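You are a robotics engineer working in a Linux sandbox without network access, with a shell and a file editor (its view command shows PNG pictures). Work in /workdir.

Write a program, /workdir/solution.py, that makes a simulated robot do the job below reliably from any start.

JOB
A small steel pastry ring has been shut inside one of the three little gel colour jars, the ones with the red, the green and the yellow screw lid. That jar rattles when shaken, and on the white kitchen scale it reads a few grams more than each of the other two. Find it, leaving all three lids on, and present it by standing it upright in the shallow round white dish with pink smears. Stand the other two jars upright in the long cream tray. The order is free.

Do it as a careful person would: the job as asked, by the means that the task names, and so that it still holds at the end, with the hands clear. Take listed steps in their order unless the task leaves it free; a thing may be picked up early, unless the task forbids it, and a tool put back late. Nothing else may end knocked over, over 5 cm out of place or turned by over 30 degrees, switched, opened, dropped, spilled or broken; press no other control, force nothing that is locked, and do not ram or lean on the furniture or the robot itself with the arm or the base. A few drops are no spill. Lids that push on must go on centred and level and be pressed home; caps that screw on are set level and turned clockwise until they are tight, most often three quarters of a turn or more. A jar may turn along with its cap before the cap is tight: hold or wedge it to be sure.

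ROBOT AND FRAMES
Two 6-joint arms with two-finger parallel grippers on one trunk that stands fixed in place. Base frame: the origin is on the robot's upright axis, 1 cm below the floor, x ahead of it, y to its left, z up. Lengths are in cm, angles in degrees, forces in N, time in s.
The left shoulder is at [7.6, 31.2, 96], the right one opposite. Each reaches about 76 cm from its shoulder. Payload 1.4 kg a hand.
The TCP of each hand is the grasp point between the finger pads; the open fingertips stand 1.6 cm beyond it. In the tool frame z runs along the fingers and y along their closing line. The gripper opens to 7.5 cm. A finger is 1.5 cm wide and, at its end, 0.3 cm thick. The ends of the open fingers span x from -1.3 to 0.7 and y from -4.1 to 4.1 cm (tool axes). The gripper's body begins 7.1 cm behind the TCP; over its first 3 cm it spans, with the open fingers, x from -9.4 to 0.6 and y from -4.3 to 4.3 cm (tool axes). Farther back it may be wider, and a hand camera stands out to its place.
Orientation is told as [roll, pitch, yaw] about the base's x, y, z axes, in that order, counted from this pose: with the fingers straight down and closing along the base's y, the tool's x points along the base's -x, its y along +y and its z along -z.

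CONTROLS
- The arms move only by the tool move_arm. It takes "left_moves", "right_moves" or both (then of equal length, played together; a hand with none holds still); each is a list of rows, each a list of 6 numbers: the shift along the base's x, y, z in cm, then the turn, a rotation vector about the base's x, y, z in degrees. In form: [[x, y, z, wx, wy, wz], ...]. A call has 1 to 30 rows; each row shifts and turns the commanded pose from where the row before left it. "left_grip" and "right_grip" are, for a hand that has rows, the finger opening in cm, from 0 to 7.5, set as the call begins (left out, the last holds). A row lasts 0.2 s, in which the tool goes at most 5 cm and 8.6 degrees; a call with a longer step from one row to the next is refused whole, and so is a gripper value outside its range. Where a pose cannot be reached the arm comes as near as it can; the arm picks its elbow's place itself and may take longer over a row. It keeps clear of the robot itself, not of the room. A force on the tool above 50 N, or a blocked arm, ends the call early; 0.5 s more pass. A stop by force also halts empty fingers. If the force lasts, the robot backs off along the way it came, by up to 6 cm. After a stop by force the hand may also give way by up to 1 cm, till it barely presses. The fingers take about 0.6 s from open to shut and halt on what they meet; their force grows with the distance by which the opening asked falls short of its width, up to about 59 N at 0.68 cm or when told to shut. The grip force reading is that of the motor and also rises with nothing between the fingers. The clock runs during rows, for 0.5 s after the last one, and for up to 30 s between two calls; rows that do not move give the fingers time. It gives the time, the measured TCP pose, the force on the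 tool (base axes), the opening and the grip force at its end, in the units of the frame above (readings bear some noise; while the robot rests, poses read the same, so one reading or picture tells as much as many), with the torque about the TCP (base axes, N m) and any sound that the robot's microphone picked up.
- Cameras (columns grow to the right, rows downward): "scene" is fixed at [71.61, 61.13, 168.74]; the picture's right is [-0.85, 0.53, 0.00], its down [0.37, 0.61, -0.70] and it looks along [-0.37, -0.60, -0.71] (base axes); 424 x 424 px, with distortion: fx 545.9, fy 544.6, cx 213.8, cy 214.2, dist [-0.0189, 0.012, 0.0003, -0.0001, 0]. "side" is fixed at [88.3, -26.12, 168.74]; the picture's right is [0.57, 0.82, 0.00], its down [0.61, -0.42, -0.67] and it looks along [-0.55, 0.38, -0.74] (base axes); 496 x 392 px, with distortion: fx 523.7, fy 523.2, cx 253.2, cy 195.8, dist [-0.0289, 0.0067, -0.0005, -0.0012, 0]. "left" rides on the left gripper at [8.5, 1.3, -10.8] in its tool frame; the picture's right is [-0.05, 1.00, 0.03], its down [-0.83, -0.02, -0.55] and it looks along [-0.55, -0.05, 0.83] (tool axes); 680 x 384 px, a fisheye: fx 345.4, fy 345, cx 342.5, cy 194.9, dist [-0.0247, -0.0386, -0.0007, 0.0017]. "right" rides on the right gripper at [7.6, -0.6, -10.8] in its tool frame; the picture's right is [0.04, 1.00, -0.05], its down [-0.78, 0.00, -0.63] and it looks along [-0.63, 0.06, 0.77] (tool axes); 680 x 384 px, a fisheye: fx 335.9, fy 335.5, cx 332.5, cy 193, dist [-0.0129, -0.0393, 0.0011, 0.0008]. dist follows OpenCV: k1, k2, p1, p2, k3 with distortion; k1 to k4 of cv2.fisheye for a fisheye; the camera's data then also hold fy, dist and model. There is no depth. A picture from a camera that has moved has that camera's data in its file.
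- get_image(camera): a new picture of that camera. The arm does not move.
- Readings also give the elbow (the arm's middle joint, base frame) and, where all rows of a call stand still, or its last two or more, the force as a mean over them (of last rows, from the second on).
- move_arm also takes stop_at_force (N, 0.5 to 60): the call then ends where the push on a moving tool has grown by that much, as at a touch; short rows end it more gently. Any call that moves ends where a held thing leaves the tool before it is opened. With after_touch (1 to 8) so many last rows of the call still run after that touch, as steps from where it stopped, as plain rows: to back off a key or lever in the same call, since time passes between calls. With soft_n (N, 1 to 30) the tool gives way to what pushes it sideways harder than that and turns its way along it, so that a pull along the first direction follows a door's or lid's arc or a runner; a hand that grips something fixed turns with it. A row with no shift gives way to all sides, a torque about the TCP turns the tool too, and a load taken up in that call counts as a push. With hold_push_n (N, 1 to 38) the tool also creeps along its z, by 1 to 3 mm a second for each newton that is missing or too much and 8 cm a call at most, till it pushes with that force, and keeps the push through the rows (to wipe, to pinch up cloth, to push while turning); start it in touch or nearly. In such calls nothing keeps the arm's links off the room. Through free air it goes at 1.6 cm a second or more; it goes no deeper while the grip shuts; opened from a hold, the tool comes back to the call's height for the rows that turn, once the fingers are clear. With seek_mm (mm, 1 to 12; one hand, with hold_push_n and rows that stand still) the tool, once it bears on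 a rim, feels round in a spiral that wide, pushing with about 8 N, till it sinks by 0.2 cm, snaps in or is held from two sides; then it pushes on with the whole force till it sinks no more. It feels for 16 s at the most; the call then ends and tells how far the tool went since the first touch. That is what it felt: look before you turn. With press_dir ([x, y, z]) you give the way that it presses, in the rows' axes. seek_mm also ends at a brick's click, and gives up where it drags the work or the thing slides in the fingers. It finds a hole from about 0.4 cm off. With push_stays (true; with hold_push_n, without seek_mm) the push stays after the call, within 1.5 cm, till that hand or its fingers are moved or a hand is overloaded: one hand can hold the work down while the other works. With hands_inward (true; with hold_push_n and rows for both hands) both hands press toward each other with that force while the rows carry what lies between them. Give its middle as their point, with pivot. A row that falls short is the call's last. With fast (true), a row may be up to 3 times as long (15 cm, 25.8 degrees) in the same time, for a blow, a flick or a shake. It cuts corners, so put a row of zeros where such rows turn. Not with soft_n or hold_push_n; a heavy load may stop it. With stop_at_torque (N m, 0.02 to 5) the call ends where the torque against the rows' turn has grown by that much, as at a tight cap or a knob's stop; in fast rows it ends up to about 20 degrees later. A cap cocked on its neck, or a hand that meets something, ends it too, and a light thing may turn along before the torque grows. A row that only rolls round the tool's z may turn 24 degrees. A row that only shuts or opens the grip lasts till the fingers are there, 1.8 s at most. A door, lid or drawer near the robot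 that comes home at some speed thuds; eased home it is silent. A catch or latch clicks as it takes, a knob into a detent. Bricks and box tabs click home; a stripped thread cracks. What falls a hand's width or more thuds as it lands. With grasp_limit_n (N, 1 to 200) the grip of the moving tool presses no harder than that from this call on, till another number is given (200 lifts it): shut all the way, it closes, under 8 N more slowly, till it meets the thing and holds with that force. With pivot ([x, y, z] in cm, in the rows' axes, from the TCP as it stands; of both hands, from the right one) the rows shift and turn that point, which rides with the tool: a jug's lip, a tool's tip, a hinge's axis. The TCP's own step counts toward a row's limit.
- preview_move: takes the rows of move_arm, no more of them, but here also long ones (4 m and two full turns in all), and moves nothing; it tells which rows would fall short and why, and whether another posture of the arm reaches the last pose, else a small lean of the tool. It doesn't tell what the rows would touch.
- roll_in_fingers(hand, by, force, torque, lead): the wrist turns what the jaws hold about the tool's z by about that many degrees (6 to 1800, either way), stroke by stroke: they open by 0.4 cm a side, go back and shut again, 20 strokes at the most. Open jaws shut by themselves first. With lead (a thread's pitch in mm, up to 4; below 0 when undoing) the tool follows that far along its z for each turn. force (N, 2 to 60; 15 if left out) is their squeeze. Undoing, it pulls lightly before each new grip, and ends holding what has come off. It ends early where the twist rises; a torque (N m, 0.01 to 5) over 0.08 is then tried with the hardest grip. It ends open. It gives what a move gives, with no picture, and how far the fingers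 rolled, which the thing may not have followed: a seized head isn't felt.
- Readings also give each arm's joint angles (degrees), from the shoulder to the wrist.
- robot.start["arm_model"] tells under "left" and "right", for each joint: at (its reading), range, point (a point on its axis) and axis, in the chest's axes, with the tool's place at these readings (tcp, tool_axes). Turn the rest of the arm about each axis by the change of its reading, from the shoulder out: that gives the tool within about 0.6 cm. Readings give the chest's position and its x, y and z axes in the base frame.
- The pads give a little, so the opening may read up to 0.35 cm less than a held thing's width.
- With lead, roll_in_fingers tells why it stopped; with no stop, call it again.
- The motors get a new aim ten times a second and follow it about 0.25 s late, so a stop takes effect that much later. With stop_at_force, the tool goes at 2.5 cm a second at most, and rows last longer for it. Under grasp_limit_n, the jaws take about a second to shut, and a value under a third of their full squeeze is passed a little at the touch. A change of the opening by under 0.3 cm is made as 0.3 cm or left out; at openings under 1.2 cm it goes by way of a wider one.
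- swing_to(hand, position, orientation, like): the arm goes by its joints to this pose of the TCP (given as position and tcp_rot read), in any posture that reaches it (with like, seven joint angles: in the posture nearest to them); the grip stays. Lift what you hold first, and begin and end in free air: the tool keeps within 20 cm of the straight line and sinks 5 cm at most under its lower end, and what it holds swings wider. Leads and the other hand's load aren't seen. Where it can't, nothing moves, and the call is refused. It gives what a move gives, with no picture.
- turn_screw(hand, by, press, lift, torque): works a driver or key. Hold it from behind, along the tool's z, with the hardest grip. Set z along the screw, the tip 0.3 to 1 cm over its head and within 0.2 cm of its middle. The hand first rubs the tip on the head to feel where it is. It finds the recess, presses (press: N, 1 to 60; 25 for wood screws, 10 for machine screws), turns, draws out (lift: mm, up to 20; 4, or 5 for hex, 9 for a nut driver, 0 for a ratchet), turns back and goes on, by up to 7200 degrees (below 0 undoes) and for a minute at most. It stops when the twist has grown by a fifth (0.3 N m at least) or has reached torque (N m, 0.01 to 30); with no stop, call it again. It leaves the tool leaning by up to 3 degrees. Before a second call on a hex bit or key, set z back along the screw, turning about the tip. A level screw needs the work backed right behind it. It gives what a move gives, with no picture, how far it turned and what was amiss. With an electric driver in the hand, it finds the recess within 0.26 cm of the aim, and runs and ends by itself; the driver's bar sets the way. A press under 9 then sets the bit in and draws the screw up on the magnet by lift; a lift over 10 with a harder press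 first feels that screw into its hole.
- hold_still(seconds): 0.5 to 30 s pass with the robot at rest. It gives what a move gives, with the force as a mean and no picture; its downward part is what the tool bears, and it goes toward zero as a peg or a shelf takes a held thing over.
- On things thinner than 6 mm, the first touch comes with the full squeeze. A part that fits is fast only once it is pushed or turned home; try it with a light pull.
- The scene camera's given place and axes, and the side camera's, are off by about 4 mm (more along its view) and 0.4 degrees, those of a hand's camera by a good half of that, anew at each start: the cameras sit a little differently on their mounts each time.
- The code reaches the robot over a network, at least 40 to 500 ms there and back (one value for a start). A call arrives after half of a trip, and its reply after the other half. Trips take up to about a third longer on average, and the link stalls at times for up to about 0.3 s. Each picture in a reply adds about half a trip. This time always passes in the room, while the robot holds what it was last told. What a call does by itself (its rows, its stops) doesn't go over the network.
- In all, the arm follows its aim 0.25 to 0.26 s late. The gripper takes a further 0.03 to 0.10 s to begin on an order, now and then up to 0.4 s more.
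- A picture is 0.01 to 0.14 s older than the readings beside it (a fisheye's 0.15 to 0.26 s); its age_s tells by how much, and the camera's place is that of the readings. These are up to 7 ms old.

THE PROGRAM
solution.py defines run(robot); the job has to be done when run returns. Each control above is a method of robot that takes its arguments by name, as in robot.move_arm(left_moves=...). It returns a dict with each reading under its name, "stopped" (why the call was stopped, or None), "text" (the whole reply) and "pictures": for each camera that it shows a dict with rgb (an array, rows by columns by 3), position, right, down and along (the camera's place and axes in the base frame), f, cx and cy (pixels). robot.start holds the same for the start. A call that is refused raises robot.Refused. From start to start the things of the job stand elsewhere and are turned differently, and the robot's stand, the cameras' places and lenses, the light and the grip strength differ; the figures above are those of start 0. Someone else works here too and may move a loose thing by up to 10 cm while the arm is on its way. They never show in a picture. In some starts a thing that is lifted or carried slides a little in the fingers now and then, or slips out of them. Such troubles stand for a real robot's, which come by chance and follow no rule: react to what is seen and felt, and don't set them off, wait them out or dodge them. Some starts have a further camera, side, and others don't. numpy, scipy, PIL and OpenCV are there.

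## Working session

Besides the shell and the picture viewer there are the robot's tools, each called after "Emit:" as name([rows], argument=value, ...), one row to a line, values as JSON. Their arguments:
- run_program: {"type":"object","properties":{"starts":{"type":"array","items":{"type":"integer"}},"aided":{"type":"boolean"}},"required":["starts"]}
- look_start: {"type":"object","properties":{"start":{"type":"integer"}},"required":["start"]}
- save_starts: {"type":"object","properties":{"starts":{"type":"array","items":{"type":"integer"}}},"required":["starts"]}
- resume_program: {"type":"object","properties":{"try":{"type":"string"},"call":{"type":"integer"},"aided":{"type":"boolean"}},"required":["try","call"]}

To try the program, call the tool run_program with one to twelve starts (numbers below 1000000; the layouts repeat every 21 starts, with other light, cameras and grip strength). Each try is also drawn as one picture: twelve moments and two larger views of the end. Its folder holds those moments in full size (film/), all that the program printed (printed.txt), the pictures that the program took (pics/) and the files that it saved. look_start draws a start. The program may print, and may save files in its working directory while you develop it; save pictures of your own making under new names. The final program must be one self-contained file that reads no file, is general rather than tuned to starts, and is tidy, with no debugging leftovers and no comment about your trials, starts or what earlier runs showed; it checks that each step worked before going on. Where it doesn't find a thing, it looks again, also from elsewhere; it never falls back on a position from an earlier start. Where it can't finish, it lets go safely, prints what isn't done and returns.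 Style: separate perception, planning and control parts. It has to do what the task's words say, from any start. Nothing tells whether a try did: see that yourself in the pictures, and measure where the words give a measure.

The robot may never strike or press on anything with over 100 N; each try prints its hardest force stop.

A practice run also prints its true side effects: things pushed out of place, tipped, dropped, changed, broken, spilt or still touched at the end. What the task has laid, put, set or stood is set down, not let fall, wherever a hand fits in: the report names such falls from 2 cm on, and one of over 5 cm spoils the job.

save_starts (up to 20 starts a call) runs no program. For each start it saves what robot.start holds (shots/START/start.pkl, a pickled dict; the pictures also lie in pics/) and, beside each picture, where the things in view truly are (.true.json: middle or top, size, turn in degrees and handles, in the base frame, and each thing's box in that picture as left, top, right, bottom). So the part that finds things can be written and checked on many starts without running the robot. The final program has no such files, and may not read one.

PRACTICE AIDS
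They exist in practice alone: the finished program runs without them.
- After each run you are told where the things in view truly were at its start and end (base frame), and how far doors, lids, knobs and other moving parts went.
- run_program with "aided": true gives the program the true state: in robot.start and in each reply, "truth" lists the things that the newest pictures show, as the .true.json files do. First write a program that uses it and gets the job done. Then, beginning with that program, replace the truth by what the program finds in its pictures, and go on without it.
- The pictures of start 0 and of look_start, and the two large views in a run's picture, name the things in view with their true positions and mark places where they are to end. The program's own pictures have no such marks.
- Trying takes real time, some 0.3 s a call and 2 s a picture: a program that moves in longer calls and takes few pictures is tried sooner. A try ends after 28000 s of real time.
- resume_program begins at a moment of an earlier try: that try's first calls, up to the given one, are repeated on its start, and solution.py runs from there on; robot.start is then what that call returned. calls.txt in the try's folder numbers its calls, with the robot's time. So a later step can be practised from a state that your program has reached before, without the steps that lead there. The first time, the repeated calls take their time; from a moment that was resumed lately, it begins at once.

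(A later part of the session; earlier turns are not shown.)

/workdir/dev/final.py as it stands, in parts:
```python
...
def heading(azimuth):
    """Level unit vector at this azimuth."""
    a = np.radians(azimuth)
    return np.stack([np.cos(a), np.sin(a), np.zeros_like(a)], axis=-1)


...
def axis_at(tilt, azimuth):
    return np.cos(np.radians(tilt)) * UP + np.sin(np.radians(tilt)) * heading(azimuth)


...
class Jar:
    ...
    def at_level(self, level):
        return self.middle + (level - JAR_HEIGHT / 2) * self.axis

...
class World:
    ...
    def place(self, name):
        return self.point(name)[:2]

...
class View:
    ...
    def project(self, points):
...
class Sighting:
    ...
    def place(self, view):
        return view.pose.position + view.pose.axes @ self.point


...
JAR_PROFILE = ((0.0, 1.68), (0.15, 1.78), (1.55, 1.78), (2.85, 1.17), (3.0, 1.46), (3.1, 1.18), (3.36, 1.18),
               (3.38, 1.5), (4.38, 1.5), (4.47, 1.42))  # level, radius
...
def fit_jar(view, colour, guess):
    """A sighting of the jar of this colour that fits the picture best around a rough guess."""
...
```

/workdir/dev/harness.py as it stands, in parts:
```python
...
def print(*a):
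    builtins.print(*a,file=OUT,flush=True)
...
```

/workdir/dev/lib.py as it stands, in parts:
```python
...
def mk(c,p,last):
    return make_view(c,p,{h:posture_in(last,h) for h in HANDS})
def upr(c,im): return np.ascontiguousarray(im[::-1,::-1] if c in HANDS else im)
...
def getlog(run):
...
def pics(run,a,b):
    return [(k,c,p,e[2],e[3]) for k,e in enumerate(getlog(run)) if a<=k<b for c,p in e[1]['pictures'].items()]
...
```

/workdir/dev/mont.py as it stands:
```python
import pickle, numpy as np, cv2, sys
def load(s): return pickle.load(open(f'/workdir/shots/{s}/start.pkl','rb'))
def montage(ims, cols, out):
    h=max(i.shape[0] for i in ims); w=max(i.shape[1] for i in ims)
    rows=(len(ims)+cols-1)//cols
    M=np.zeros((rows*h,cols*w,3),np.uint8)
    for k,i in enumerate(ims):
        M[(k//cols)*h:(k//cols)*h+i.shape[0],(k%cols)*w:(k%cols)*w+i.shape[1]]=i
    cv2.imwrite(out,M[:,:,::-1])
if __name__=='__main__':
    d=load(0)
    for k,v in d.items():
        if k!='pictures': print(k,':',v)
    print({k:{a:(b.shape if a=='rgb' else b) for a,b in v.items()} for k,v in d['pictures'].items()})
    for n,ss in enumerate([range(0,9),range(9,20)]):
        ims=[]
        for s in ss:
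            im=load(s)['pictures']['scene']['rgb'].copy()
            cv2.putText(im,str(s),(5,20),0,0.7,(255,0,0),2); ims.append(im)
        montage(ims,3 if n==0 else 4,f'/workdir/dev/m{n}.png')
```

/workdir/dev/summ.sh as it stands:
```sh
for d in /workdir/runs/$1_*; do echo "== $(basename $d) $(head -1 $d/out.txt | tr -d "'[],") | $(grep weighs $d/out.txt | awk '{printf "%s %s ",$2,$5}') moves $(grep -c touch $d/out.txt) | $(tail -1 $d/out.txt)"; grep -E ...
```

Emit:
run_program(starts=[28,42,43,44,46,47,48,49,50,51,52,53], aided=true)

```text
start 28: the program ran to its end; ended at 682 s after 543 calls; force stops 0; side effects: none; picture: runs/018_start28/film.png
truly, at the start (base frame, cm): gel color jar middle [59.0, 15.5, 91.2], turned -92.0 degrees; pot tray top [47.7, 14.9, 89.4], turned -89.0 degrees; gel color jar middle [61.6, -7.6, 91.2], turned -106.0 degrees; gel color jar middle [61.2, 3.9, 91.2], turned -76.0 degrees; mixing dish middle [44.3, -3.6, 89.9], turned -2.0 degrees; kitchen scale tare button middle [53.2, -32.0, 91.1], slid to -0.0 (shut 0.0, open 0.2); pot tray middle [47.7, 14.9, 89.8], turned -89.0 degrees; kitchen scale middle [60.1, -24.4, 90.0], turned -75.0 degrees; jar lid middle [59.0, 15.5, 93.1], turned -92.0 degrees; teaspoon middle [60.2, -46.7, 89.9], turned -1.0 degrees; top supply cabinet drawer middle [64.8, -18.7, 76.3], slid to 0.0 (shut 0.0, open 47.5); jar lid middle [61.6, -7.6, 93.1], turned -106.0 degrees; jar lid middle [61.2, 3.9, 93.1], turned -76.0 degrees; right island cupboard door middle [43.0, 23.9, 49.7], turned to 0.0 degrees (shut 0.0, open 108.0); second supply cabinet drawer middle [64.8, -18.7, 62.1], slid to 0.0 (shut 0.0, open 47.5)
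truly, at the end (base frame, cm): gel color jar middle [47.4, 19.0, 91.6], turned 58.0 degrees; pot tray top [47.7, 14.9, 89.4], turned -89.0 degrees; gel color jar middle [48.0, 11.0, 91.6], turned -83.0 degrees; gel color jar middle [44.2, -3.3, 91.6], turned -82.0 degrees; mixing dish middle [44.8, -3.2, 89.9], turned -3.0 degrees; jar lid middle [47.4, 19.0, 93.5], turned 58.0 degrees; kitchen scale tare button middle [53.3, -32.1, 91.1], slid to -0.0 (shut 0.0, open 0.2); pot tray middle [47.7, 14.9, 89.8], turned -89.0 degrees; jar lid middle [48.0, 11.0, 93.5], turned -83.0 degrees; jar lid middle [44.2, -3.3, 93.5], turned -82.0 degrees; kitchen scale middle [60.2, -24.6, 90.0], turned -75.0 degrees; teaspoon middle [60.2, -46.7, 89.9], turned -1.0 degrees
truly, parts that move: kitchen scale tare button slides from 0 (shut) to 2 (open) mm: -0 at the start, -0 to -0 on the way, -0 at the end; top supply cabinet drawer slides from 0 (shut) to 475 (open) mm: 0 at the start, 0 to 0 on the way, 0 at the end; right island cupboard door turns from 0 (shut) to 108 (open) degrees: 0 at the start, 0 to 0 on the way, 0 at the end; second supply cabinet drawer slides from 0 (shut) to 475 (open) mm: 0 at the start, 0 to 0 on the way, 0 at the end

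start 42: the program ran to its end; ended at 329 s after 312 calls; force stops 0; side effects: none; picture: runs/018_start42/film.png
truly, at the start (base frame, cm): gel color jar middle [53.8, 20.4, 93.1], turned -72.0 degrees; pot tray top [38.5, 18.3, 91.3], turned 111.0 degrees; gel color jar middle [56.6, -3.1, 93.1], turned -100.0 degrees; gel color jar middle [56.2, 8.4, 93.1], turned -71.0 degrees; mixing dish middle [42.9, -0.6, 91.7], turned -155.0 degrees; kitchen scale tare button middle [42.7, -21.0, 92.9], slid to -0.0 (shut 0.0, open 0.2); kitchen scale middle [52.7, -19.4, 91.9], turned -114.0 degrees; teaspoon middle [53.8, -36.7, 91.7], turned -41.0 degrees; pot tray middle [38.5, 18.3, 91.7], turned 111.0 degrees; top supply cabinet drawer middle [61.1, -13.9, 78.1], slid to 0.0 (shut 0.0, open 47.5); jar lid middle [56.6, -3.1, 95.0], turned -100.0 degrees; jar lid middle [53.8, 20.4, 95.0], turned -72.0 degrees; second supply cabinet drawer middle [61.1, -13.9, 63.9], slid to 0.0 (shut 0.0, open 47.5)
truly, at the end (base frame, cm): gel color jar middle [36.8, 23.5, 93.5], turned -63.0 degrees; pot tray top [38.5, 18.3, 91.3], turned 111.0 degrees; gel color jar middle [39.4, 14.1, 93.5], turned -75.0 degrees; gel color jar middle [42.9, -0.6, 93.5], turned -63.0 degrees; mixing dish middle [43.6, 0.0, 91.7], turned -155.0 degrees; jar lid middle [36.8, 23.5, 95.4], turned -63.0 degrees; pot tray middle [38.5, 18.3, 91.7], turned 111.0 degrees; kitchen scale tare button middle [42.7, -21.0, 92.9], slid to -0.0 (shut 0.0, open 0.2); jar lid middle [39.4, 14.1, 95.4], turned -75.0 degrees; teaspoon middle [53.8, -36.7, 91.7], turned -41.0 degrees; kitchen scale middle [52.7, -19.4, 91.9], turned -114.0 degrees; jar lid middle [42.9, -0.6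, 95.4], turned -63.0 degrees
truly, parts that move: kitchen scale tare button slides from 0 (shut) to 2 (open) mm: -0 at the start, -0 to -0 on the way, -0 at the end; top supply cabinet drawer slides from 0 (shut) to 475 (open) mm: 0 at the start, 0 to 0 on the way, 0 at the end; second supply cabinet drawer slides from 0 (shut) to 475 (open) mm: 0 at the start, 0 to 0 on the way, 0 at the end; right island cupboard door turns from 0 (shut) to 108 (open) degrees: 0 at the start, 0 to 0 on the way, 0 at the end

start 43: the program ran to its end; ended at 456 s after 419 calls; force stops 0; side effects: none; picture: runs/018_start43/film.png
truly, at the start (base frame, cm): gel color jar middle [51.0, 7.8, 92.4], turned -103.0 degrees; pot tray top [40.4, 18.7, 90.6], turned -174.0 degrees; gel color jar middle [52.5, -1.6, 92.4], turned -80.0 degrees; gel color jar middle [51.6, -8.8, 92.4], turned -92.0 degrees; mixing dish middle [41.9, -3.0, 91.0], turned 74.0 degrees; pot tray middle [40.4, 18.7, 91.0], turned -174.0 degrees; kitchen scale tare button middle [42.4, -39.9, 92.2], slid to -0.0 (shut 0.0, open 0.2); teaspoon middle [46.4, -47.9, 91.0], turned 29.0 degrees; kitchen scale middle [46.9, -30.7, 91.2], turned -58.0 degrees; jar lid middle [51.0, 7.8, 94.3], turned -103.0 degrees; jar lid middle [52.5, -1.6, 94.3], turned -80.0 degrees
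truly, at the end (base frame, cm): gel color jar middle [45.8, 19.1, 92.8], turned -92.0 degrees; pot tray top [40.4, 18.7, 90.6], turned -174.0 degrees; gel color jar middle [36.4, 19.0, 92.8], turned -53.0 degrees; gel color jar middle [41.5, -3.1, 92.8], turned -80.0 degrees; mixing dish middle [42.1, -3.4, 91.0], turned 74.0 degrees; jar lid middle [36.4, 19.0, 94.7], turned -53.0 degrees; kitchen scale tare button middle [42.4, -39.9, 92.2], slid to -0.0 (shut 0.0, open 0.2); kitchen scale middle [46.9, -30.7, 91.2], turned -58.0 degrees; pot tray middle [40.4, 18.7, 91.0], turned -174.0 degrees; jar lid middle [45.8, 19.1, 94.7], turned -92.0 degrees; teaspoon middle [46.4, -47.9, 91.0], turned 29.0 degrees; jar lid middle [41.5, -3.1, 94.7], turned -80.0 degrees
truly, parts that move: kitchen scale tare button slides from 0 (shut) to 2 (open) mm: -0 at the start, -0 to -0 on the way, -0 at the end; top supply cabinet drawer slides from 0 (shut) to 475 (open) mm: 0 at the start, 0 to 0 on the way, 0 at the end; second supply cabinet drawer slides from 0 (shut) to 475 (open) mm: 0 at the start, 0 to 0 on the way, 0 at the end; right island cupboard door turns from 0 (shut) to 108 (open) degrees: 0 at the start, 0 to 0 on the way, 0 at the end

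start 44: the program ran to its end; ended at 485 s after 339 calls; force stops 0; side effects: none; picture: runs/018_start44/film.png
truly, at the start (base frame, cm): gel color jar middle [53.5, 5.4, 91.2], turned -105.0 degrees; pot tray top [41.3, 6.4, 89.4], turned -85.0 degrees; gel color jar middle [52.0, -3.2, 91.2], turned -84.0 degrees; gel color jar middle [53.7, -10.1, 91.2], turned -68.0 degrees; mixing dish middle [38.6, -13.0, 89.9], turned 110.0 degrees; kitchen scale middle [51.0, -32.8, 90.0], turned -82.0 degrees; top supply cabinet drawer middle [57.9, -25.4, 76.3], slid to 0.0 (shut 0.0, open 47.5); jar lid middle [53.7, -10.1, 93.1], turned -68.0 degrees; teaspoon middle [54.2, -52.9, 89.9], turned 7.0 degrees; jar lid middle [52.0, -3.2, 93.1], turned -84.0 degrees; pot tray middle [41.3, 6.4, 89.8], turned -85.0 degrees; second supply cabinet drawer middle [57.9, -25.4, 62.1], slid to 0.0 (shut 0.0, open 47.5); wide brush middle [73.9, -20.9, 89.8], turned 91.0 degrees; jar lid middle [53.5, 5.4, 93.1], turned -105.0 degrees
truly, at the end (base frame, cm): gel color jar middle [40.9, 11.9, 91.6], turned -87.0 degrees; pot tray top [41.3, 6.5, 89.4], turned -85.0 degrees; gel color jar middle [41.5, 2.4, 91.6], turned -75.0 degrees; gel color jar middle [38.6, -13.4, 91.6], turned -54.0 degrees; mixing dish middle [39.3, -12.7, 89.9], turned 110.0 degrees; kitchen scale tare button middle [43.3, -39.5, 91.1], slid to -0.0 (shut 0.0, open 0.2); jar lid middle [38.6, -13.4, 93.5], turned -54.0 degrees; kitchen scale middle [51.0, -32.8, 90.0], turned -82.0 degrees; jar lid middle [40.9, 11.9, 93.5], turned -87.0 degrees; teaspoon middle [54.2, -52.9, 89.9], turned 7.0 degrees; pot tray middle [41.3, 6.5, 89.8], turned -85.0 degrees; jar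 lid middle [41.5, 2.4, 93.5], turned -75.0 degrees
truly, parts that move: top supply cabinet drawer slides from 0 (shut) to 475 (open) mm: 0 at the start, 0 to 0 on the way, 0 at the end; second supply cabinet drawer slides from 0 (shut) to 475 (open) mm: 0 at the start, 0 to 0 on the way, 0 at the end; kitchen scale tare button slides from 0 (shut) to 2 (open) mm: -0 at the start, -0 to -0 on the way, -0 at the end; right island cupboard door turns from 0 (shut) to 108 (open) degrees: 0 at the start, 0 to 0 on the way, 0 at the end

start 46: the program ran to its end; ended at 369 s after 368 calls; force stops 0; side effects: none; picture: runs/018_start46/film.png
truly, at the start (base frame, cm): gel color jar middle [57.8, 5.8, 91.4], turned -73.0 degrees; pot tray top [45.6, 6.6, 89.6], turned 73.0 degrees; gel color jar middle [57.9, -1.1, 91.4], turned -93.0 degrees; gel color jar middle [56.3, -9.8, 91.4], turned -99.0 degrees; mixing dish middle [44.2, -11.5, 90.0], turned 172.0 degrees; kitchen scale tare button middle [42.4, -37.7, 91.2], slid to -0.0 (shut 0.0, open 0.2); kitchen scale middle [52.1, -34.5, 90.2], turned -104.0 degrees; pot tray middle [45.6, 6.6, 90.0], turned 73.0 degrees; teaspoon middle [51.7, -52.9, 90.0], turned -18.0 degrees; top supply cabinet drawer middle [61.2, -25.3, 76.4], slid to 0.0 (shut 0.0, open 47.5); jar lid middle [56.3, -9.8, 93.3], turned -99.0 degrees; jar lid middle [57.8, 5.8, 93.3], turned -73.0 degrees; bag of sugar middle [52.4, 37.3, 57.7], turned -105.0 degrees; jar lid middle [57.9, -1.1, 93.3], turned -93.0 degrees; second supply cabinet drawer middle [61.2, -25.3, 62.2], slid to 0.0 (shut 0.0, open 47.5); right island cupboard door middle [40.7, 18.0, 49.9], turned to 0.0 degrees (shut 0.0, open 108.0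)
truly, at the end (base frame, cm): gel color jar middle [47.1, 10.6, 91.8], turned -60.0 degrees; pot tray top [45.6, 6.6, 89.6], turned 73.0 degrees; gel color jar middle [44.5, 1.8, 91.8], turned -83.0 degrees; gel color jar middle [44.1, -11.5, 91.8], turned -97.0 degrees; mixing dish middle [44.7, -11.3, 90.0], turned 172.0 degrees; kitchen scale tare button middle [42.4, -37.7, 91.2], slid to -0.0 (shut 0.0, open 0.2); kitchen scale middle [52.1, -34.5, 90.2], turned -104.0 degrees; jar lid middle [44.1, -11.5, 93.7], turned -96.0 degrees; jar lid middle [47.1, 10.6, 93.7], turned -60.0 degrees; teaspoon middle [51.7, -52.9, 90.0], turned -18.0 degrees; pot tray middle [45.6, 6.6, 90.0], turned 73.0 degrees; jar lid middle [44.5, 1.8, 93.7], turned -83.0 degrees
truly, parts that move: kitchen scale tare button slides from 0 (shut) to 2 (open) mm: -0 at the start, -0 to -0 on the way, -0 at the end; top supply cabinet drawer slides from 0 (shut) to 475 (open) mm: 0 at the start, 0 to 0 on the way, 0 at the end; second supply cabinet drawer slides from 0 (shut) to 475 (open) mm: 0 at the start, 0 to 0 on the way, 0 at the end; right island cupboard door turns from 0 (shut) to 108 (open) degrees: 0 at the start, 0 to 0 on the way, 0 at the end

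start 47: the program ran to its end; ended at 445 s after 324 calls; force stops 0; side effects: none; picture: runs/018_start47/film.png
truly, at the start (base frame, cm): gel color jar middle [56.3, -1.6, 92.3], turned -78.0 degrees; pot tray top [43.4, 17.6, 90.5], turned -86.0 degrees; gel color jar middle [54.8, 7.0, 92.3], turned -103.0 degrees; gel color jar middle [57.0, 15.2, 92.3], turned -81.0 degrees; mixing dish middle [46.3, 0.2, 90.9], turned 14.0 degrees; kitchen scale tare button middle [42.7, -29.8, 92.1], slid to -0.0 (shut 0.0, open 0.2); pot tray middle [43.4, 17.6, 90.9], turned -86.0 degrees; kitchen scale middle [50.9, -23.7, 91.1], turned -86.0 degrees; jar lid middle [57.0, 15.2, 94.2], turned -81.0 degrees; jar lid middle [54.8, 7.0, 94.2], turned -103.0 degrees; teaspoon middle [57.2, -44.1, 90.9], turned 11.0 degrees; top supply cabinet drawer middle [61.7, -15.8, 77.3], slid to 0.0 (shut 0.0, open 47.5); jar lid middle [56.3, -1.6, 94.2], turned -78.0 degrees; right island cupboard door middle [38.5, 26.1, 50.8], turned to 0.0 degrees (shut 0.0, open 108.0); second supply cabinet drawer middle [61.7, -15.8, 63.1], slid to 0.0 (shut 0.0, open 47.5)
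truly, at the end (base frame, cm): gel color jar middle [43.4, 13.1, 92.7], turned -60.0 degrees; pot tray top [43.5, 17.7, 90.5], turned -86.0 degrees; gel color jar middle [43.4, 22.5, 92.7], turned -82.0 degrees; gel color jar middle [45.5, 0.1, 92.7], turned -109.0 degrees; mixing dish middle [46.3, 0.2, 90.9], turned 14.0 degrees; kitchen scale tare button middle [42.7, -29.8, 92.1], slid to -0.0 (shut 0.0, open 0.2); jar lid middle [43.4, 22.5, 94.6], turned -82.0 degrees; pot tray middle [43.5, 17.7, 90.9], turned -86.0 degrees; jar lid middle [43.4, 13.1, 94.6], turned -60.0 degrees; kitchen scale middle [50.9, -23.7, 91.1], turned -86.0 degrees; teaspoon middle [57.2, -44.1, 90.9], turned 11.0 degrees; jar lid middle [45.5, 0.1, 94.6], turned -109.0 degrees
truly, parts that move: kitchen scale tare button slides from 0 (shut) to 2 (open) mm: -0 at the start, -0 to -0 on the way, -0 at the end; top supply cabinet drawer slides from 0 (shut) to 475 (open) mm: 0 at the start, 0 to 0 on the way, 0 at the end; right island cupboard door turns from 0 (shut) to 108 (open) degrees: 0 at the start, 0 to 0 on the way, 0 at the end; second supply cabinet drawer slides from 0 (shut) to 475 (open) mm: 0 at the start, 0 to 0 on the way, 0 at the end

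start 48: the program ran to its end; ended at 418 s after 402 calls; force stops 0; side effects: none; picture: runs/018_start48/film.png
truly, at the start (base frame, cm): gel color jar middle [54.7, 17.8, 92.4], turned -85.0 degrees; pot tray top [44.2, 21.4, 90.6], turned 91.0 degrees; gel color jar middle [55.6, 5.5, 92.4], turned -96.0 degrees; gel color jar middle [55.4, -5.1, 92.4], turned -102.0 degrees; mixing dish middle [46.9, -3.7, 91.0], turned -91.0 degrees; pot tray middle [44.2, 21.4, 91.0], turned 91.0 degrees; kitchen scale tare button middle [48.0, -19.7, 92.2], slid to -0.0 (shut 0.0, open 0.2); teaspoon middle [49.2, -40.3, 91.0], turned -44.0 degrees; jar lid middle [54.7, 17.8, 94.3], turned -85.0 degrees; kitchen scale middle [57.8, -22.3, 91.2], turned -138.0 degrees; jar lid middle [55.6, 5.5, 94.3], turned -96.0 degrees; top supply cabinet drawer middle [61.3, -16.0, 77.4], slid to 0.0 (shut 0.0, open 47.5); jar lid middle [55.4, -5.1, 94.3], turned -102.0 degrees; right island cupboard door middle [38.4, 26.1, 50.9], turned to 0.0 degrees (shut 0.0, open 108.0); second supply cabinet drawer middle [61.3, -16.0, 63.2], slid to 0.0 (shut 0.0, open 47.5)
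truly, at the end (base frame, cm): gel color jar middle [44.2, 26.3, 92.8], turned -76.0 degrees; pot tray top [44.2, 21.4, 90.6], turned 91.0 degrees; gel color jar middle [44.4, 17.3, 92.8], turned -80.0 degrees; gel color jar middle [47.1, -3.6, 92.8], turned -97.0 degrees; mixing dish middle [47.2, -3.9, 91.0], turned -92.0 degrees; jar lid middle [44.2, 26.3, 94.7], turned -76.0 degrees; jar lid middle [44.4, 17.3, 94.7], turned -80.0 degrees; pot tray middle [44.2, 21.4, 91.0], turned 91.0 degrees; kitchen scale tare button middle [48.0, -19.7, 92.2], slid to -0.0 (shut 0.0, open 0.2); teaspoon middle [49.2, -40.3, 91.0], turned -44.0 degrees; kitchen scale middle [57.8, -22.3, 91.2], turned -138.0 degrees; jar lid middle [47.1, -3.6, 94.7], turned -97.0 degrees
truly, parts that move: kitchen scale tare button slides from 0 (shut) to 2 (open) mm: -0 at the start, -0 to -0 on the way, -0 at the end; top supply cabinet drawer slides from 0 (shut) to 475 (open) mm: 0 at the start, 0 to 0 on the way, 0 at the end; right island cupboard door turns from 0 (shut) to 108 (open) degrees: 0 at the start, 0 to 0 on the way, 0 at the end; second supply cabinet drawer slides from 0 (shut) to 475 (open) mm: 0 at the start, 0 to 0 on the way, 0 at the end

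start 49: the program ran to its end; ended at 432 s after 320 calls; force stops 0; side effects: none; picture: runs/018_start49/film.png
truly, at the start (base frame, cm): gel color jar middle [59.0, 15.5, 91.2], turned -92.0 degrees; pot tray top [47.7, 14.9, 89.4], turned -89.0 degrees; gel color jar middle [61.6, -7.6, 91.2], turned -106.0 degrees; gel color jar middle [61.2, 3.9, 91.2], turned -76.0 degrees; mixing dish middle [44.3, -3.6, 89.9], turned -2.0 degrees; kitchen scale tare button middle [53.2, -32.0, 91.1], slid to -0.0 (shut 0.0, open 0.2); pot tray middle [47.7, 14.9, 89.8], turned -89.0 degrees; kitchen scale middle [60.1, -24.4, 90.0], turned -75.0 degrees; jar lid middle [59.0, 15.5, 93.1], turned -92.0 degrees; teaspoon middle [60.2, -46.7, 89.9], turned -1.0 degrees; top supply cabinet drawer middle [64.8, -18.7, 76.3], slid to 0.0 (shut 0.0, open 47.5); jar lid middle [61.6, -7.6, 93.1], turned -106.0 degrees; jar lid middle [61.2, 3.9, 93.1], turned -76.0 degrees; right island cupboard door middle [43.0, 23.9, 49.7], turned to 0.0 degrees (shut 0.0, open 108.0); second supply cabinet drawer middle [64.8, -18.7, 62.1], slid to 0.0 (shut 0.0, open 47.5)
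truly, at the end (base frame, cm): gel color jar middle [47.9, 19.9, 91.6], turned -88.0 degrees; pot tray top [47.7, 14.9, 89.4], turned -89.0 degrees; gel color jar middle [47.7, 10.3, 91.6], turned -83.0 degrees; gel color jar middle [44.1, -3.4, 91.6], turned -82.0 degrees; mixing dish middle [44.3, -3.6, 89.9], turned -2.0 degrees; jar lid middle [47.9, 19.9, 93.5], turned -88.0 degrees; kitchen scale tare button middle [53.2, -32.0, 91.1], slid to -0.0 (shut 0.0, open 0.2); pot tray middle [47.7, 14.9, 89.8], turned -89.0 degrees; jar lid middle [47.7, 10.3, 93.5], turned -83.0 degrees; jar lid middle [44.1, -3.4, 93.5], turned -82.0 degrees; kitchen scale middle [60.1, -24.4, 90.0], turned -75.0 degrees; teaspoon middle [60.2, -46.7, 89.9], turned -1.0 degrees
truly, parts that move: kitchen scale tare button slides from 0 (shut) to 2 (open) mm: -0 at the start, -0 to -0 on the way, -0 at the end; top supply cabinet drawer slides from 0 (shut) to 475 (open) mm: 0 at the start, 0 to 0 on the way, 0 at the end; right island cupboard door turns from 0 (shut) to 108 (open) degrees: 0 at the start, 0 to 0 on the way, 0 at the end; second supply cabinet drawer slides from 0 (shut) to 475 (open) mm: 0 at the start, 0 to 0 on the way, 0 at the end

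start 50: the program ran to its end; ended at 336 s after 354 calls; force stops 0; side effects: none; picture: runs/018_start50/film.png
truly, at the start (base frame, cm): gel color jar middle [50.9, -4.1, 93.1], turned -91.0 degrees; pot tray top [40.1, 7.6, 91.3], turned -94.0 degrees; gel color jar middle [52.1, 7.7, 93.1], turned -98.0 degrees; gel color jar middle [50.2, -12.1, 93.1], turned -78.0 degrees; mixing dish middle [40.2, -11.9, 91.7], turned 68.0 degrees; kitchen scale tare button middle [33.0, -37.7, 92.9], slid to -0.0 (shut 0.0, open 0.2); teaspoon middle [40.2, -52.5, 91.7], turned 1.0 degrees; kitchen scale middle [42.4, -33.9, 91.9], turned -101.0 degrees; pot tray middle [40.1, 7.6, 91.7], turned -94.0 degrees; jar lid middle [52.1, 7.7, 95.0], turned -98.0 degrees; jar lid middle [50.9, -4.1, 95.0], turned -91.0 degrees; jar lid middle [50.2, -12.1, 95.0], turned -78.0 degrees; top supply cabinet drawer middle [54.5, -26.3, 78.1], slid to 0.0 (shut 0.0, open 47.5)
truly, at the end (base frame, cm): gel color jar middle [39.7, 2.8, 93.5], turned -80.0 degrees; pot tray top [40.1, 7.6, 91.3], turned -94.0 degrees; gel color jar middle [40.5, 12.1, 93.5], turned -84.0 degrees; gel color jar middle [40.1, -11.8, 93.5], turned -75.0 degrees; mixing dish middle [40.5, -11.7, 91.7], turned 68.0 degrees; kitchen scale tare button middle [33.0, -37.7, 92.9], slid to -0.0 (shut 0.0, open 0.2); kitchen scale middle [42.4, -33.9, 91.9], turned -101.0 degrees; teaspoon middle [40.2, -52.5, 91.7], turned 1.0 degrees; jar lid middle [40.5, 12.1, 95.4], turned -84.0 degrees; jar lid middle [40.1, -11.8, 95.4], turned -75.0 degrees; pot tray middle [40.1, 7.6, 91.7], turned -94.0 degrees; jar lid middle [39.7, 2.8, 95.4], turned -80.0 degrees; top supply cabinet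 drawer middle [54.5, -26.3, 78.1], slid to 0.0 (shut 0.0, open 47.5)
truly, parts that move: kitchen scale tare button slides from 0 (shut) to 2 (open) mm: -0 at the start, -0 to -0 on the way, -0 at the end; top supply cabinet drawer slides from 0 (shut) to 475 (open) mm: 0 at the start, 0 to 0 on the way, 0 at the end; second supply cabinet drawer slides from 0 (shut) to 475 (open) mm: 0 at the start, 0 to 0 on the way, 0 at the end; wooden turntable turns from 0 (shut) to 360 (open) degrees: -0 at the start, -0 to -0 on the way, -0 at the end; right island cupboard door turns from 0 (shut) to 108 (open) degrees: 0 at the start, 0 to 0 on the way, 0 at the end

start 51: the program ran to its end; ended at 398 s after 312 calls; force stops 0; side effects: none; picture: runs/018_start51/film.png
truly, at the start (base frame, cm): gel color jar middle [51.3, -19.8, 91.4], turned -96.0 degrees; pot tray top [40.4, 9.9, 89.6], turned 97.0 degrees; gel color jar middle [53.7, 0.1, 91.4], turned -107.0 degrees; gel color jar middle [54.7, -10.3, 91.4], turned -113.0 degrees; mixing dish middle [41.7, -13.1, 90.1], turned 101.0 degrees; kitchen scale tare button middle [34.5, -37.8, 91.3], slid to -0.0 (shut 0.0, open 0.2); teaspoon middle [42.4, -51.2, 90.1], turned 31.0 degrees; pot tray middle [40.4, 9.9, 90.0], turned 97.0 degrees; kitchen scale middle [43.6, -33.3, 90.2], turned -96.0 degrees; jar lid middle [53.7, 0.1, 93.3], turned -107.0 degrees; jar lid middle [51.3, -19.8, 93.3], turned -96.0 degrees; top supply cabinet drawer middle [55.4, -31.7, 76.5], slid to 0.0 (shut 0.0, open 47.5)
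truly, at the end (base frame, cm): gel color jar middle [40.2, 3.4, 91.8], turned -64.0 degrees; pot tray top [40.4, 9.9, 89.6], turned 97.0 degrees; gel color jar middle [39.8, 14.8, 91.8], turned -86.0 degrees; gel color jar middle [41.3, -13.2, 91.8], turned -108.0 degrees; mixing dish middle [41.7, -13.1, 90.1], turned 101.0 degrees; kitchen scale tare button middle [34.5, -37.8, 91.3], slid to -0.0 (shut 0.0, open 0.2); kitchen scale middle [43.6, -33.3, 90.2], turned -96.0 degrees; teaspoon middle [42.4, -51.2, 90.1], turned 31.0 degrees; jar lid middle [39.8, 14.8, 93.7], turned -86.0 degrees; jar lid middle [41.3, -13.2, 93.7], turned -108.0 degrees; pot tray middle [40.4, 9.9, 90.0], turned 97.0 degrees; jar lid middle [40.2, 3.4, 93.7], turned -64.0 degrees; top supply cabinet drawer middle [55.4, -31.7, 76.5], slid to 0.0 (shut 0.0, open 47.5)
truly, parts that move: kitchen scale tare button slides from 0 (shut) to 2 (open) mm: -0 at the start, -0 to -0 on the way, -0 at the end; top supply cabinet drawer slides from 0 (shut) to 475 (open) mm: 0 at the start, 0 to 0 on the way, 0 at the end; second supply cabinet drawer slides from 0 (shut) to 475 (open) mm: 0 at the start, 0 to 0 on the way, 0 at the end; right island cupboard door turns from 0 (shut) to 108 (open) degrees: 0 at the start, 0 to 0 on the way, 0 at the end

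start 52: the program ran to its end; ended at 438 s after 294 calls; force stops 0; side effects: none; picture: runs/018_start52/film.png
truly, at the start (base frame, cm): gel color jar middle [58.5, 10.6, 91.1], turned -77.0 degrees; pot tray top [46.8, 15.7, 89.3], turned -86.0 degrees; gel color jar middle [57.0, -13.1, 91.1], turned -86.0 degrees; gel color jar middle [57.5, -0.7, 91.1], turned -96.0 degrees; mixing dish middle [47.2, -4.8, 89.7], turned 51.0 degrees; kitchen scale tare button middle [44.2, -32.0, 90.9], slid to -0.0 (shut 0.0, open 0.2); pot tray middle [46.8, 15.7, 89.7], turned -86.0 degrees; kitchen scale middle [54.1, -29.5, 89.9], turned -109.0 degrees; jar lid middle [57.0, -13.1, 93.0], turned -86.0 degrees; teaspoon middle [56.1, -48.5, 89.7], turned 8.0 degrees; top supply cabinet drawer middle [61.5, -24.8, 76.1], slid to 0.0 (shut 0.0, open 47.5); jar lid middle [58.5, 10.6, 93.0], turned -77.0 degrees; jar lid middle [57.5, -0.7, 93.0], turned -96.0 degrees; second supply cabinet drawer middle [61.5, -24.8, 62.0], slid to 0.0 (shut 0.0, open 47.5); bag of sugar middle [56.4, 33.6, 57.5], turned -99.0 degrees; right island cupboard door middle [42.8, 19.3, 49.6], turned to 0.0 degrees (shut 0.0, open 108.0)
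truly, at the end (base frame, cm): gel color jar middle [46.5, 20.1, 91.5], turned -53.0 degrees; pot tray top [46.8, 15.7, 89.3], turned -86.0 degrees; gel color jar middle [46.9, 11.2, 91.5], turned -58.0 degrees; gel color jar middle [47.1, -4.9, 91.5], turned -95.0 degrees; mixing dish middle [47.6, -4.5, 89.7], turned 51.0 degrees; kitchen scale tare button middle [44.2, -32.0, 90.9], slid to -0.0 (shut 0.0, open 0.2); jar lid middle [46.5, 20.1, 93.4], turned -53.0 degrees; kitchen scale middle [54.1, -29.5, 89.9], turned -109.0 degrees; pot tray middle [46.8, 15.7, 89.7], turned -86.0 degrees; jar lid middle [46.9, 11.2, 93.4], turned -58.0 degrees; teaspoon middle [56.1, -48.5, 89.7], turned 8.0 degrees; jar lid middle [47.1, -4.9, 93.4], turned -95.0 degrees
truly, parts that move: kitchen scale tare button slides from 0 (shut) to 2 (open) mm: -0 at the start, -0 to -0 on the way, -0 at the end; top supply cabinet drawer slides from 0 (shut) to 475 (open) mm: 0 at the start, 0 to 0 on the way, 0 at the end; second supply cabinet drawer slides from 0 (shut) to 475 (open) mm: 0 at the start, 0 to 0 on the way, 0 at the end; right island cupboard door turns from 0 (shut) to 108 (open) degrees: 0 at the start, 0 to 0 on the way, 0 at the end; wooden turntable turns from 0 (shut) to 360 (open) degrees: -0 at the start, -0 to -0 on the way, -0 at the end

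start 53: the program ran to its end; ended at 369 s after 358 calls; force stops 0; side effects: none; picture: runs/018_start53/film.png
truly, at the start (base frame, cm): gel color jar middle [57.7, -7.5, 92.7], turned -109.0 degrees; pot tray top [47.5, 14.6, 90.9], turned 80.0 degrees; gel color jar middle [57.5, 16.9, 92.7], turned -79.0 degrees; gel color jar middle [56.2, 3.7, 92.7], turned -106.0 degrees; mixing dish middle [46.0, -3.4, 91.3], turned -111.0 degrees; kitchen scale tare button middle [42.8, -30.6, 92.5], slid to -0.0 (shut 0.0, open 0.2); kitchen scale middle [50.9, -24.4, 91.5], turned -85.0 degrees; pot tray middle [47.5, 14.6, 91.3], turned 80.0 degrees; teaspoon middle [51.0, -43.8, 91.3], turned 25.0 degrees; jar lid middle [57.5, 16.9, 94.6], turned -79.0 degrees; top supply cabinet drawer middle [60.7, -18.0, 77.7], slid to 0.0 (shut 0.0, open 47.5); jar lid middle [57.7, -7.5, 94.6], turned -109.0 degrees; jar lid middle [56.2, 3.7, 94.6], turned -106.0 degrees; right island cupboard door middle [42.8, 26.5, 51.2], turned to 0.0 degrees (shut 0.0, open 108.0); second supply cabinet drawer middle [60.7, -18.0, 63.5], slid to 0.0 (shut 0.0, open 47.5); wide brush middle [75.2, -14.4, 91.2], turned 112.0 degrees
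truly, at the end (base frame, cm): gel color jar middle [47.0, 9.2, 93.1], turned -89.0 degrees; pot tray top [47.5, 14.6, 90.9], turned 80.0 degrees; gel color jar middle [48.4, 18.6, 93.1], turned -85.0 degrees; gel color jar middle [45.6, -3.4, 93.1], turned -106.0 degrees; mixing dish middle [46.0, -3.4, 91.3], turned -111.0 degrees; kitchen scale tare button middle [42.8, -30.6, 92.5], slid to -0.0 (shut 0.0, open 0.2); jar lid middle [48.4, 18.6, 95.0], turned -85.0 degrees; kitchen scale middle [50.9, -24.4, 91.5], turned -85.0 degrees; teaspoon middle [51.0, -43.8, 91.3], turned 25.0 degrees; pot tray middle [47.5, 14.6, 91.3], turned 80.0 degrees; jar lid middle [47.0, 9.2, 95.0], turned -89.0 degrees; jar lid middle [45.6, -3.4, 95.0], turned -106.0 degrees
truly, parts that move: kitchen scale tare button slides from 0 (shut) to 2 (open) mm: -0 at the start, -0 to -0 on the way, -0 at the end; top supply cabinet drawer slides from 0 (shut) to 475 (open) mm: 0 at the start, 0 to 0 on the way, 0 at the end; right island cupboard door turns from 0 (shut) to 108 (open) degrees: 0 at the start, 0 to 0 on the way, 0 at the end; second supply cabinet drawer slides from 0 (shut) to 475 (open) mm: 0 at the start, 0 to 0 on the way, 0 at the end
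```

```bash
cd /workdir/dev; sh summ.sh 018 12; grep -h 'touch True' ../runs/018_*/out.txt | awk '{print $(NF-3), $(NF-1)}' | sort | uniq -c | sort -k2,2g -k3,3g | awk '{printf "%s/%s:%s ",$2,$3,$1}'
```

```text
== 018_start28 cams scene right left side | yellow 47 green 53 red 46  moves 9 | real time 1036 calls 544
  !MOVED dish [44.3, -3.6, 89.9] [44.6, -3.4, 89.9] shift_jar/deliver/set_down 247.5 [27.24, 35.96, 110.7] [44.09, -2.5, 94.27]
  !MOVED dish [44.6, -3.4, 89.9] [44.8, -3.2, 89.9] shift_jar/deliver/set_down 248.5 [27.24, 35.96, 110.7] [44.37, -2.34, 94.24]
  !JAR red [57.2, -11.2, 95.0] [58.1, -13.1, 90.8] 94 shift_jar/deliver/carry 403.0 [27.2, 35.53, 110.76] [56.75, -5.99, 98.76]
  !TEXT 403.0 shift_jar/deliver/carry ['stopped in row 3 (right hand): the held thing left the tool; the commanded pose is now the measured one']
Setback: the right arm stopped short (stopped in row 3 (right hand): the held thing left the tool; the commanded pose is now the measured one).
  TURN red [ 58.1 -13.3  91. ] None tilt 94 az -78 cost 15.5 5.4 right sw 60 p 42 yz 0.00 -> sw -22 p 42 yz 0.00 lie [ 54.2 -10.5] None
  !JAR red [58.1, -13.1, 90.8] [58.6, -13.3, 90.8] 94 raise_jar/pick/close_in 433.1 [27.2, 35.53, 110.76] [59.38, -11.39, 91.37]
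Setback: the fingers missed the red jar.
  TURN red [ 58.4 -13.5  91. ] None tilt 94 az -72 cost 19.5 5.4 right sw 65 p 42 yz -0.17 -> sw -2 p 42 yz 0.00 lie [58.2 -8.5] None
   #374 aim None [-1.6 -2.6 -0.6]
Setback: the fingers missed the red jar.
  TURN red [ 58.5 -13.6  91.1] None tilt 98 az -68 cost 15.1 5.4 right sw 68 p 43 yz -0.17 -> sw -2 p 38 yz 0.00 lie [58.2 -8.5] None
== 018_start42 cams scene right left side | yellow 45 green 51 red 45  moves 6 | real time 574 calls 313
  !MOVED dish [42.9, -0.6, 91.7] [43.1, -0.4, 91.7] shift_jar/deliver/set_down 204.6 [26.85, 36.27, 110.8] [43.53, -0.93, 95.25]
  !MOVED dish [43.4, -0.2, 91.7] [43.6, 0.0, 91.7] shift_jar/deliver/set_down 207.1 [26.85, 36.27, 110.8] [43.86, -0.6, 95.22]
== 018_start43 cams scene right left side | green 49 yellow 43 red 43  moves 7 | real time 795 calls 420
Setback: the jar slipped out of the fingers.
  !JAR red [48.9, -1.1, 96.1] [48.9, -1.1, 92.4] 0 let_go 326.9 [25.99, 34.47, 111.24] [50.14, -0.44, 98.26]
== 018_start44 cams scene right left | green 52 yellow 47 red 46  moves 7 | real time 737 calls 340
  !MOVED dish [38.9, -12.9, 89.9] [39.2, -12.8, 89.9] shift_jar/deliver/set_down 263.6 [26.91, 36.29, 110.94] [38.83, -14.12, 92.66]
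== 018_start46 cams scene right left side | green 53 yellow 47 red 47  moves 7 | real time 701 calls 369
== 018_start47 cams scene right left | red 47 yellow 47 green 53  moves 7 | real time 736 calls 325
  !JAR red [51.1, -23.8, 94.2] [51.3, -24.6, 94.1] 0 shift_jar/deliver/set_down 58.8 [27.05, 36.29, 110.78] [51.59, -23.89, 95.3]
  !JAR yellow [51.9, -23.4, 94.2] [52.0, -24.2, 94.1] 0 shift_jar/deliver/set_down 187.7 [27.05, 36.29, 110.79] [51.77, -23.57, 96.14]
== 018_start48 cams scene right left | green 50 yellow 45 red 43  moves 9 | real time 756 calls 403
  !MOVED dish [47.0, -3.7, 91.0] [47.2, -3.9, 91.0] shift_jar/deliver/set_down 191.9 [48.16, -3.69, 93.98] [26.62, -34.42, 111.8]
  !JAR red [57.7, -21.9, 94.6] [57.9, -21.5, 94.2] 0 shift_jar/deliver/set_down 318.9 [26.71, 36.38, 110.25] [58.25, -21.46, 97.74]
== 018_start49 cams scene right left | yellow 43 green 49 red 44  moves 7 | real time 688 calls 321
== 018_start50 cams scene right left side | green 50 red 43 yellow 43  moves 7 | real time 649 calls 355
== 018_start51 cams scene right left side | red 47 green 52 yellow 46  moves 6 | real time 642 calls 313
== 018_start52 cams scene right left | yellow 44 green 51 red 44  moves 6 | real time 680 calls 295
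== 018_start53 cams scene right left side | red 48 green 53 yellow 47  moves 7 | real time 674 calls 359
  !JAR red [46.4, 10.1, 93.1] [47.0, 9.2, 93.1] 0 shift_jar/deliver/set_down 105.3 [27.18, 36.14, 110.68] [46.26, 10.93, 95.74]
-0.7/90:1 -0.1/7:1 0.0/0:1 0.0/1:2 0.0/2:1 0.1/0:1 0.1/1:1 0.3/1:1 0.3/2:8 0.4/1:16 0.4/2:6 0.4/3:3 0.5/1:3 0.6/1:1 0.7/0:1 0.7/1:1 0.7/2:1 1.7/1:1 1.7/2:2 1.7/3:8 1.7/4:1 1.8/0:4 1.8/1:5 1.8/2:7 1.8/3:3 1.8/4:3 1.9/1:1 2.1/1:1 
```

```bash
cd /workdir/dev; python3 - <<'E'
exec(open('/workdir/dev/lib.py').read())
L=getlog('018_start43')
for k,(tag,r,last,T) in enumerate(L):
    if 't' in r and 320<r['t']<330: print(k,r['t'],tag,r['right_position'],r['right_opening'],r['right_gripper_force'],T['red']['centre'],T['red']['tilt'],r['stopped'])
L=getlog('018_start28')
for k,(tag,r,last,T) in enumerate(L):
    if 't' in r and 420<r['t']<505: print(k,r['t'],tag,r['right_position'],r['right_opening'],r['right_gripper_force'],T['red']['centre'],T['red']['tilt'],r['stopped'])
E
sed -n '/TURN red/,$p' ../runs/018_start28/out.txt | head -40
```

```text
297 324.5 shift_jar/deliver/carry [50.59, 3.94, 97.67] 2.75 25.8 [49.4, 3.2, 95.4] 1 None
298 325.8 shift_jar/deliver/carry [50.17, -0.37, 98.31] 2.83 1.3 [48.9, -1.1, 96.1] 1 None
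299 326.9 let_go [50.14, -0.44, 98.26] 5.08 0.1 [48.9, -1.1, 92.4] 0 None
300 328.1 g/look_over_counter/withdraw [47.77, -1.58, 101.61] 5.08 0.1 [48.9, -1.1, 92.4] 0 None
340 421.9 raise_jar/approach [57.47, -15.36, 101.7] 5.11 0.0 [58.1, -13.1, 90.8] 94 None
345 427.9 raise_jar/pick/close_in [58.65, -14.06, 96.07] 5.11 0.1 [58.1, -13.1, 90.8] 94 None
347 429.5 raise_jar/pick/close_in [58.68, -12.87, 95.2] 5.11 0.1 [58.1, -13.1, 90.8] 94 None
349 431.1 raise_jar/pick/close_in [59.17, -12.49, 95.36] 5.11 0.0 [58.1, -13.1, 90.8] 94 None
351 433.1 raise_jar/pick/close_in [59.38, -11.39, 91.37] 5.11 0.0 [58.6, -13.3, 90.8] 94 None
353 434.7 raise_jar/pick/close_in [59.77, -10.45, 92.34] 5.11 0.0 [58.7, -13.2, 90.8] 94 None
354 435.7 raise_jar/pick/close_in [59.62, -10.42, 92.26] 5.11 0.2 [58.7, -13.2, 90.8] 94 None
355 436.8 raise_jar/pick/close_in [59.65, -10.53, 92.19] 5.11 0.1 [58.7, -13.2, 90.8] 94 None
357 438.2 raise_jar/pick/close_in [59.81, -9.83, 92.17] 5.11 0.0 [58.7, -13.2, 90.8] 94 None
358 439.2 raise_jar/pick/close_in [59.94, -9.73, 91.57] 5.11 0.1 [58.7, -13.2, 90.8] 94 None
359 440.1 raise_jar/pick/close_in [59.94, -9.9, 91.56] 5.11 0.1 [58.7, -13.2, 90.8] 94 None
360 442.7 raise_jar/pick [60.01, -9.67, 92.27] 0.0 23.0 [58.5, -13.5, 90.8] 94 None
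361 444.1 let_go [59.75, -9.92, 92.4] 5.08 0.1 [58.4, -13.5, 90.8] 94 None
362 446.1 g/look_over_counter/withdraw [59.14, -12.38, 100.19] 5.08 0.1 [58.4, -13.5, 90.8] 94 None
363 449.3 g/look_over_counter/withdraw [28.85, -33.38, 111.21] 5.08 0.1 [58.4, -13.5, 90.8] 94 None
368 459.4 raise_jar/approach [28.84, -33.51, 111.19] 5.38 0.0 [58.4, -13.5, 90.8] 94 None
369 463.0 raise_jar/approach [59.48, -12.6, 102.26] 5.38 0.0 [58.4, -13.5, 90.8] 94 None
374 468.9 raise_jar/pick/close_in [59.89, -11.1, 96.14] 5.38 0.1 [58.4, -13.5, 90.8] 94 None
376 470.5 raise_jar/pick/close_in [58.61, -11.41, 93.88] 5.38 0.1 [58.4, -13.5, 90.8] 94 None
377 471.8 raise_jar/pick/close_in [58.91, -11.17, 95.36] 5.38 0.0 [58.4, -13.5, 90.8] 94 None
379 474.2 raise_jar/pick/close_in [59.2, -10.35, 92.4] 5.38 0.0 [58.4, -13.5, 90.8] 94 None
381 475.6 raise_jar/pick/close_in [58.98, -10.06, 91.75] 5.36 0.1 [58.4, -13.5, 90.8] 94 None
382 476.6 raise_jar/pick/close_in [58.94, -9.83, 91.77] 5.38 0.1 [58.4, -13.5, 90.8] 94 None
384 478.1 raise_jar/pick/close_in [58.84, -9.7, 91.78] 5.38 0.1 [58.4, -13.5, 90.8] 94 None
385 479.0 raise_jar/pick/close_in [59.04, -9.66, 91.78] 5.38 0.1 [58.4, -13.5, 90.8] 94 None
386 480.0 raise_jar/pick/close_in [59.02, -9.61, 91.82] 5.38 0.0 [58.4, -13.5, 90.8] 94 None
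387 482.6 raise_jar/pick [59.11, -9.2, 92.01] 0.0 6.7 [58.6, -13.6, 90.8] 94 None
388 483.9 let_go [58.99, -9.39, 91.81] 5.08 0.0 [58.5, -13.6, 90.8] 94 None
389 486.3 g/look_over_counter/withdraw [58.66, -11.77, 102.34] 5.08 0.0 [58.5, -13.6, 90.8] 94 None
390 489.7 g/look_over_counter/withdraw [27.97, -32.49, 111.16] 5.08 0.1 [58.5, -13.6, 90.8] 94 None
395 499.3 raise_jar/approach [27.86, -32.54, 111.25] 5.38 0.0 [58.5, -13.6, 90.8] 94 None
396 502.9 raise_jar/approach [58.83, -11.94, 102.3] 5.38 0.0 [58.5, -13.6, 90.8] 94 None
  TURN red [ 58.1 -13.3  91. ] None tilt 94 az -78 cost 15.5 5.4 right sw 60 p 42 yz 0.00 -> sw -22 p 42 yz 0.00 lie [ 54.2 -10.5] None
   #345 aim 1.02 [-0.6  0.3 -0.6]
   #347 aim 0.91 [-0.7 -0.7 -0.5]
   #349 aim 0.66 [-1.  -1.3 -0.4]
   #351 aim 0.36 [-1.3 -1.4 -0.3]
  !JAR red [58.1, -13.1, 90.8] [58.6, -13.3, 90.8] 94 raise_jar/pick/close_in 433.1 [27.2, 35.53, 110.76] [59.38, -11.39, 91.37]
   #353 aim 0.86 [-1.3 -2.2 -0.7]
   #357 aim 0.47 [-1.6 -2.6 -0.6]
Setback: the fingers missed the red jar.
449.3 #368 survey dz 0.2 common [-0.   0.1] rel [0.  0.  0.1 0.  0.3 0. ] tilts [(94, 94)] bare 85
  TURN red [ 58.4 -13.5  91. ] None tilt 94 az -72 cost 19.5 5.4 right sw 65 p 42 yz -0.17 -> sw -2 p 42 yz 0.00 lie [58.2 -8.5] None
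   #374 aim None [-1.6 -2.6 -0.6]
   #376 aim 1.27 [-0.6 -2.4  0.1]
   #379 aim 0.14 [-0.6 -2.4  0. ]
   #381 aim 0.59 [-0.5 -2.8 -0.4]
   #384 aim 0.29 [-0.6 -3.1 -0.5]
Setback: the fingers missed the red jar.
489.7 #395 survey dz 0.3 common [0.  0.1] rel [0.1 0.  0.  0.  0.3 0.1] tilts [(98, 94)] bare 83
  TURN red [ 58.5 -13.6  91.1] None tilt 98 az -68 cost 15.1 5.4 right sw 68 p 43 yz -0.17 -> sw -2 p 38 yz 0.00 lie [58.2 -8.5] None
   #401 aim None [-0.6 -3.1 -0.5]
   #403 aim 2.05 [-0.5 -1.1 -0. ]
   #407 aim 0.52 [-0.6 -1.6 -0.1]
   #411 aim 0.39 [-0.5 -2.   0.1]
   #413 aim None [-0.5 -2.   0.1]
   hang [ 0.6 -1.  -1.2]  3.24 foot 3.3 tilt 94
   hang [ 0.2 -0.1 -0.4]  3.24 foot 2.2 tilt 89
   #429 aimflat True [-0.6 -1.  -0.5]
   touch True 1.6 red [59.0, -7.4] dish [14.4 -3.5] foot -0.7 tilt 90 3.24
552.6 #444 survey dz 0.2 common [-0.   0.1] rel [0.2 0.  0.1 0.  0.3 0. ] tilts [(94, 94)] bare 74
  TURN red [59.  -7.6 91. ] None tilt 94 az -142 cost 1.9 5.2 right sw 16 p 46 yz -0.00 -> sw -124 p -40 yz -0.00 UP [ 54.2 -12.5] None
   #449 aim 0.76 [-0.2 -0.6 -0.9]
   #451 aim 0.21 [ 0.  -0.6 -0.9]
   #454 aim 0.14 [ 0.1 -0.4 -0.9]
   hang [ 0.1 -0.2 -0.2]  2.92 foot 1.6 tilt 92
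   hang [-0.1  0.1 -0. ]  2.92 foot 4.4 tilt 12
   #475 aimflat True [ 0.2  0.1 -1.1]
   touch True -0.2 red [54.7, -12.3] dish [10.4 -8.6] foot -0.1 tilt 7 2.92
625.0 #498 survey dz 0.2 common [-0.   0.1] rel [0.  0.1 0.  0.1 0.3 0. ] tilts [] bare 79
  plan red tray right tray [47.6 19.8] cost 4.9 pitch 54
   #504 aim 0.66 [ 0.6 -0.3 -1.5]
```

```bash
cd /workdir/dev; python3 - <<'E'
exec(open('/workdir/dev/lib.py').read())
ims=[]
for k,c,p,last,T in pics('018_start28',344,358):
    if c!='right':continue
    v=mk(c,p,last);j=Jar(np.array(T['red']['centre']),axis_at(94.,-75.));s=fit_jar(v,'red',j);print(k,round(s.quality,2),s.place(v).round(1),j.middle,np.linalg.norm(s.point).round(1),np.sqrt(np.linalg.eigvalsh(s.covariance)).round(2))
    if k in(346,350,352):
        im=p['rgb'].copy();f=Jar(s.place(v),j.axis);ac=np.linalg.svd(j.axis[None])[2][1:];ci=heading(np.arange(0.,360,10))[:,:2]@ac
        for l,r in JAR_PROFILE: cv2.polylines(im,[v.project(f.at_level(l)+r*ci).round().astype(np.int32)],True,(0,255,255),1)
        ims+=[upr(c,im),upr(c,np.dstack([((v.colours['red']+1)*127).astype(np.uint8)]*3))]
montage(ims,2,'m0.png')
E
```

```text
344 0.79 [ 59.5 -13.5  91.5] [ 58.1 -13.1  90.8] 20.2 [0.29 0.29 1.65]
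346 0.81 [ 59.6 -10.7  90.6] [ 58.1 -13.1  90.8] 18.6 [0.24 0.24 1.27]
348 0.82 [ 59.5 -11.3  91. ] [ 58.1 -13.1  90.8] 16.5 [0.22 0.22 0.99]
350 0.83 [ 59.7 -11.6  91.2] [ 58.1 -13.1  90.8] 15.8 [0.21 0.21 0.91]
352 0.75 [59.9 -8.6 91.4] [ 58.6 -13.3  90.8] 16.4 [0.31 0.31 1.39]
356 0.77 [ 59.9 -10.1  91.4] [ 58.7 -13.2  90.8] 14.1 [0.26 0.26 0.99]
```

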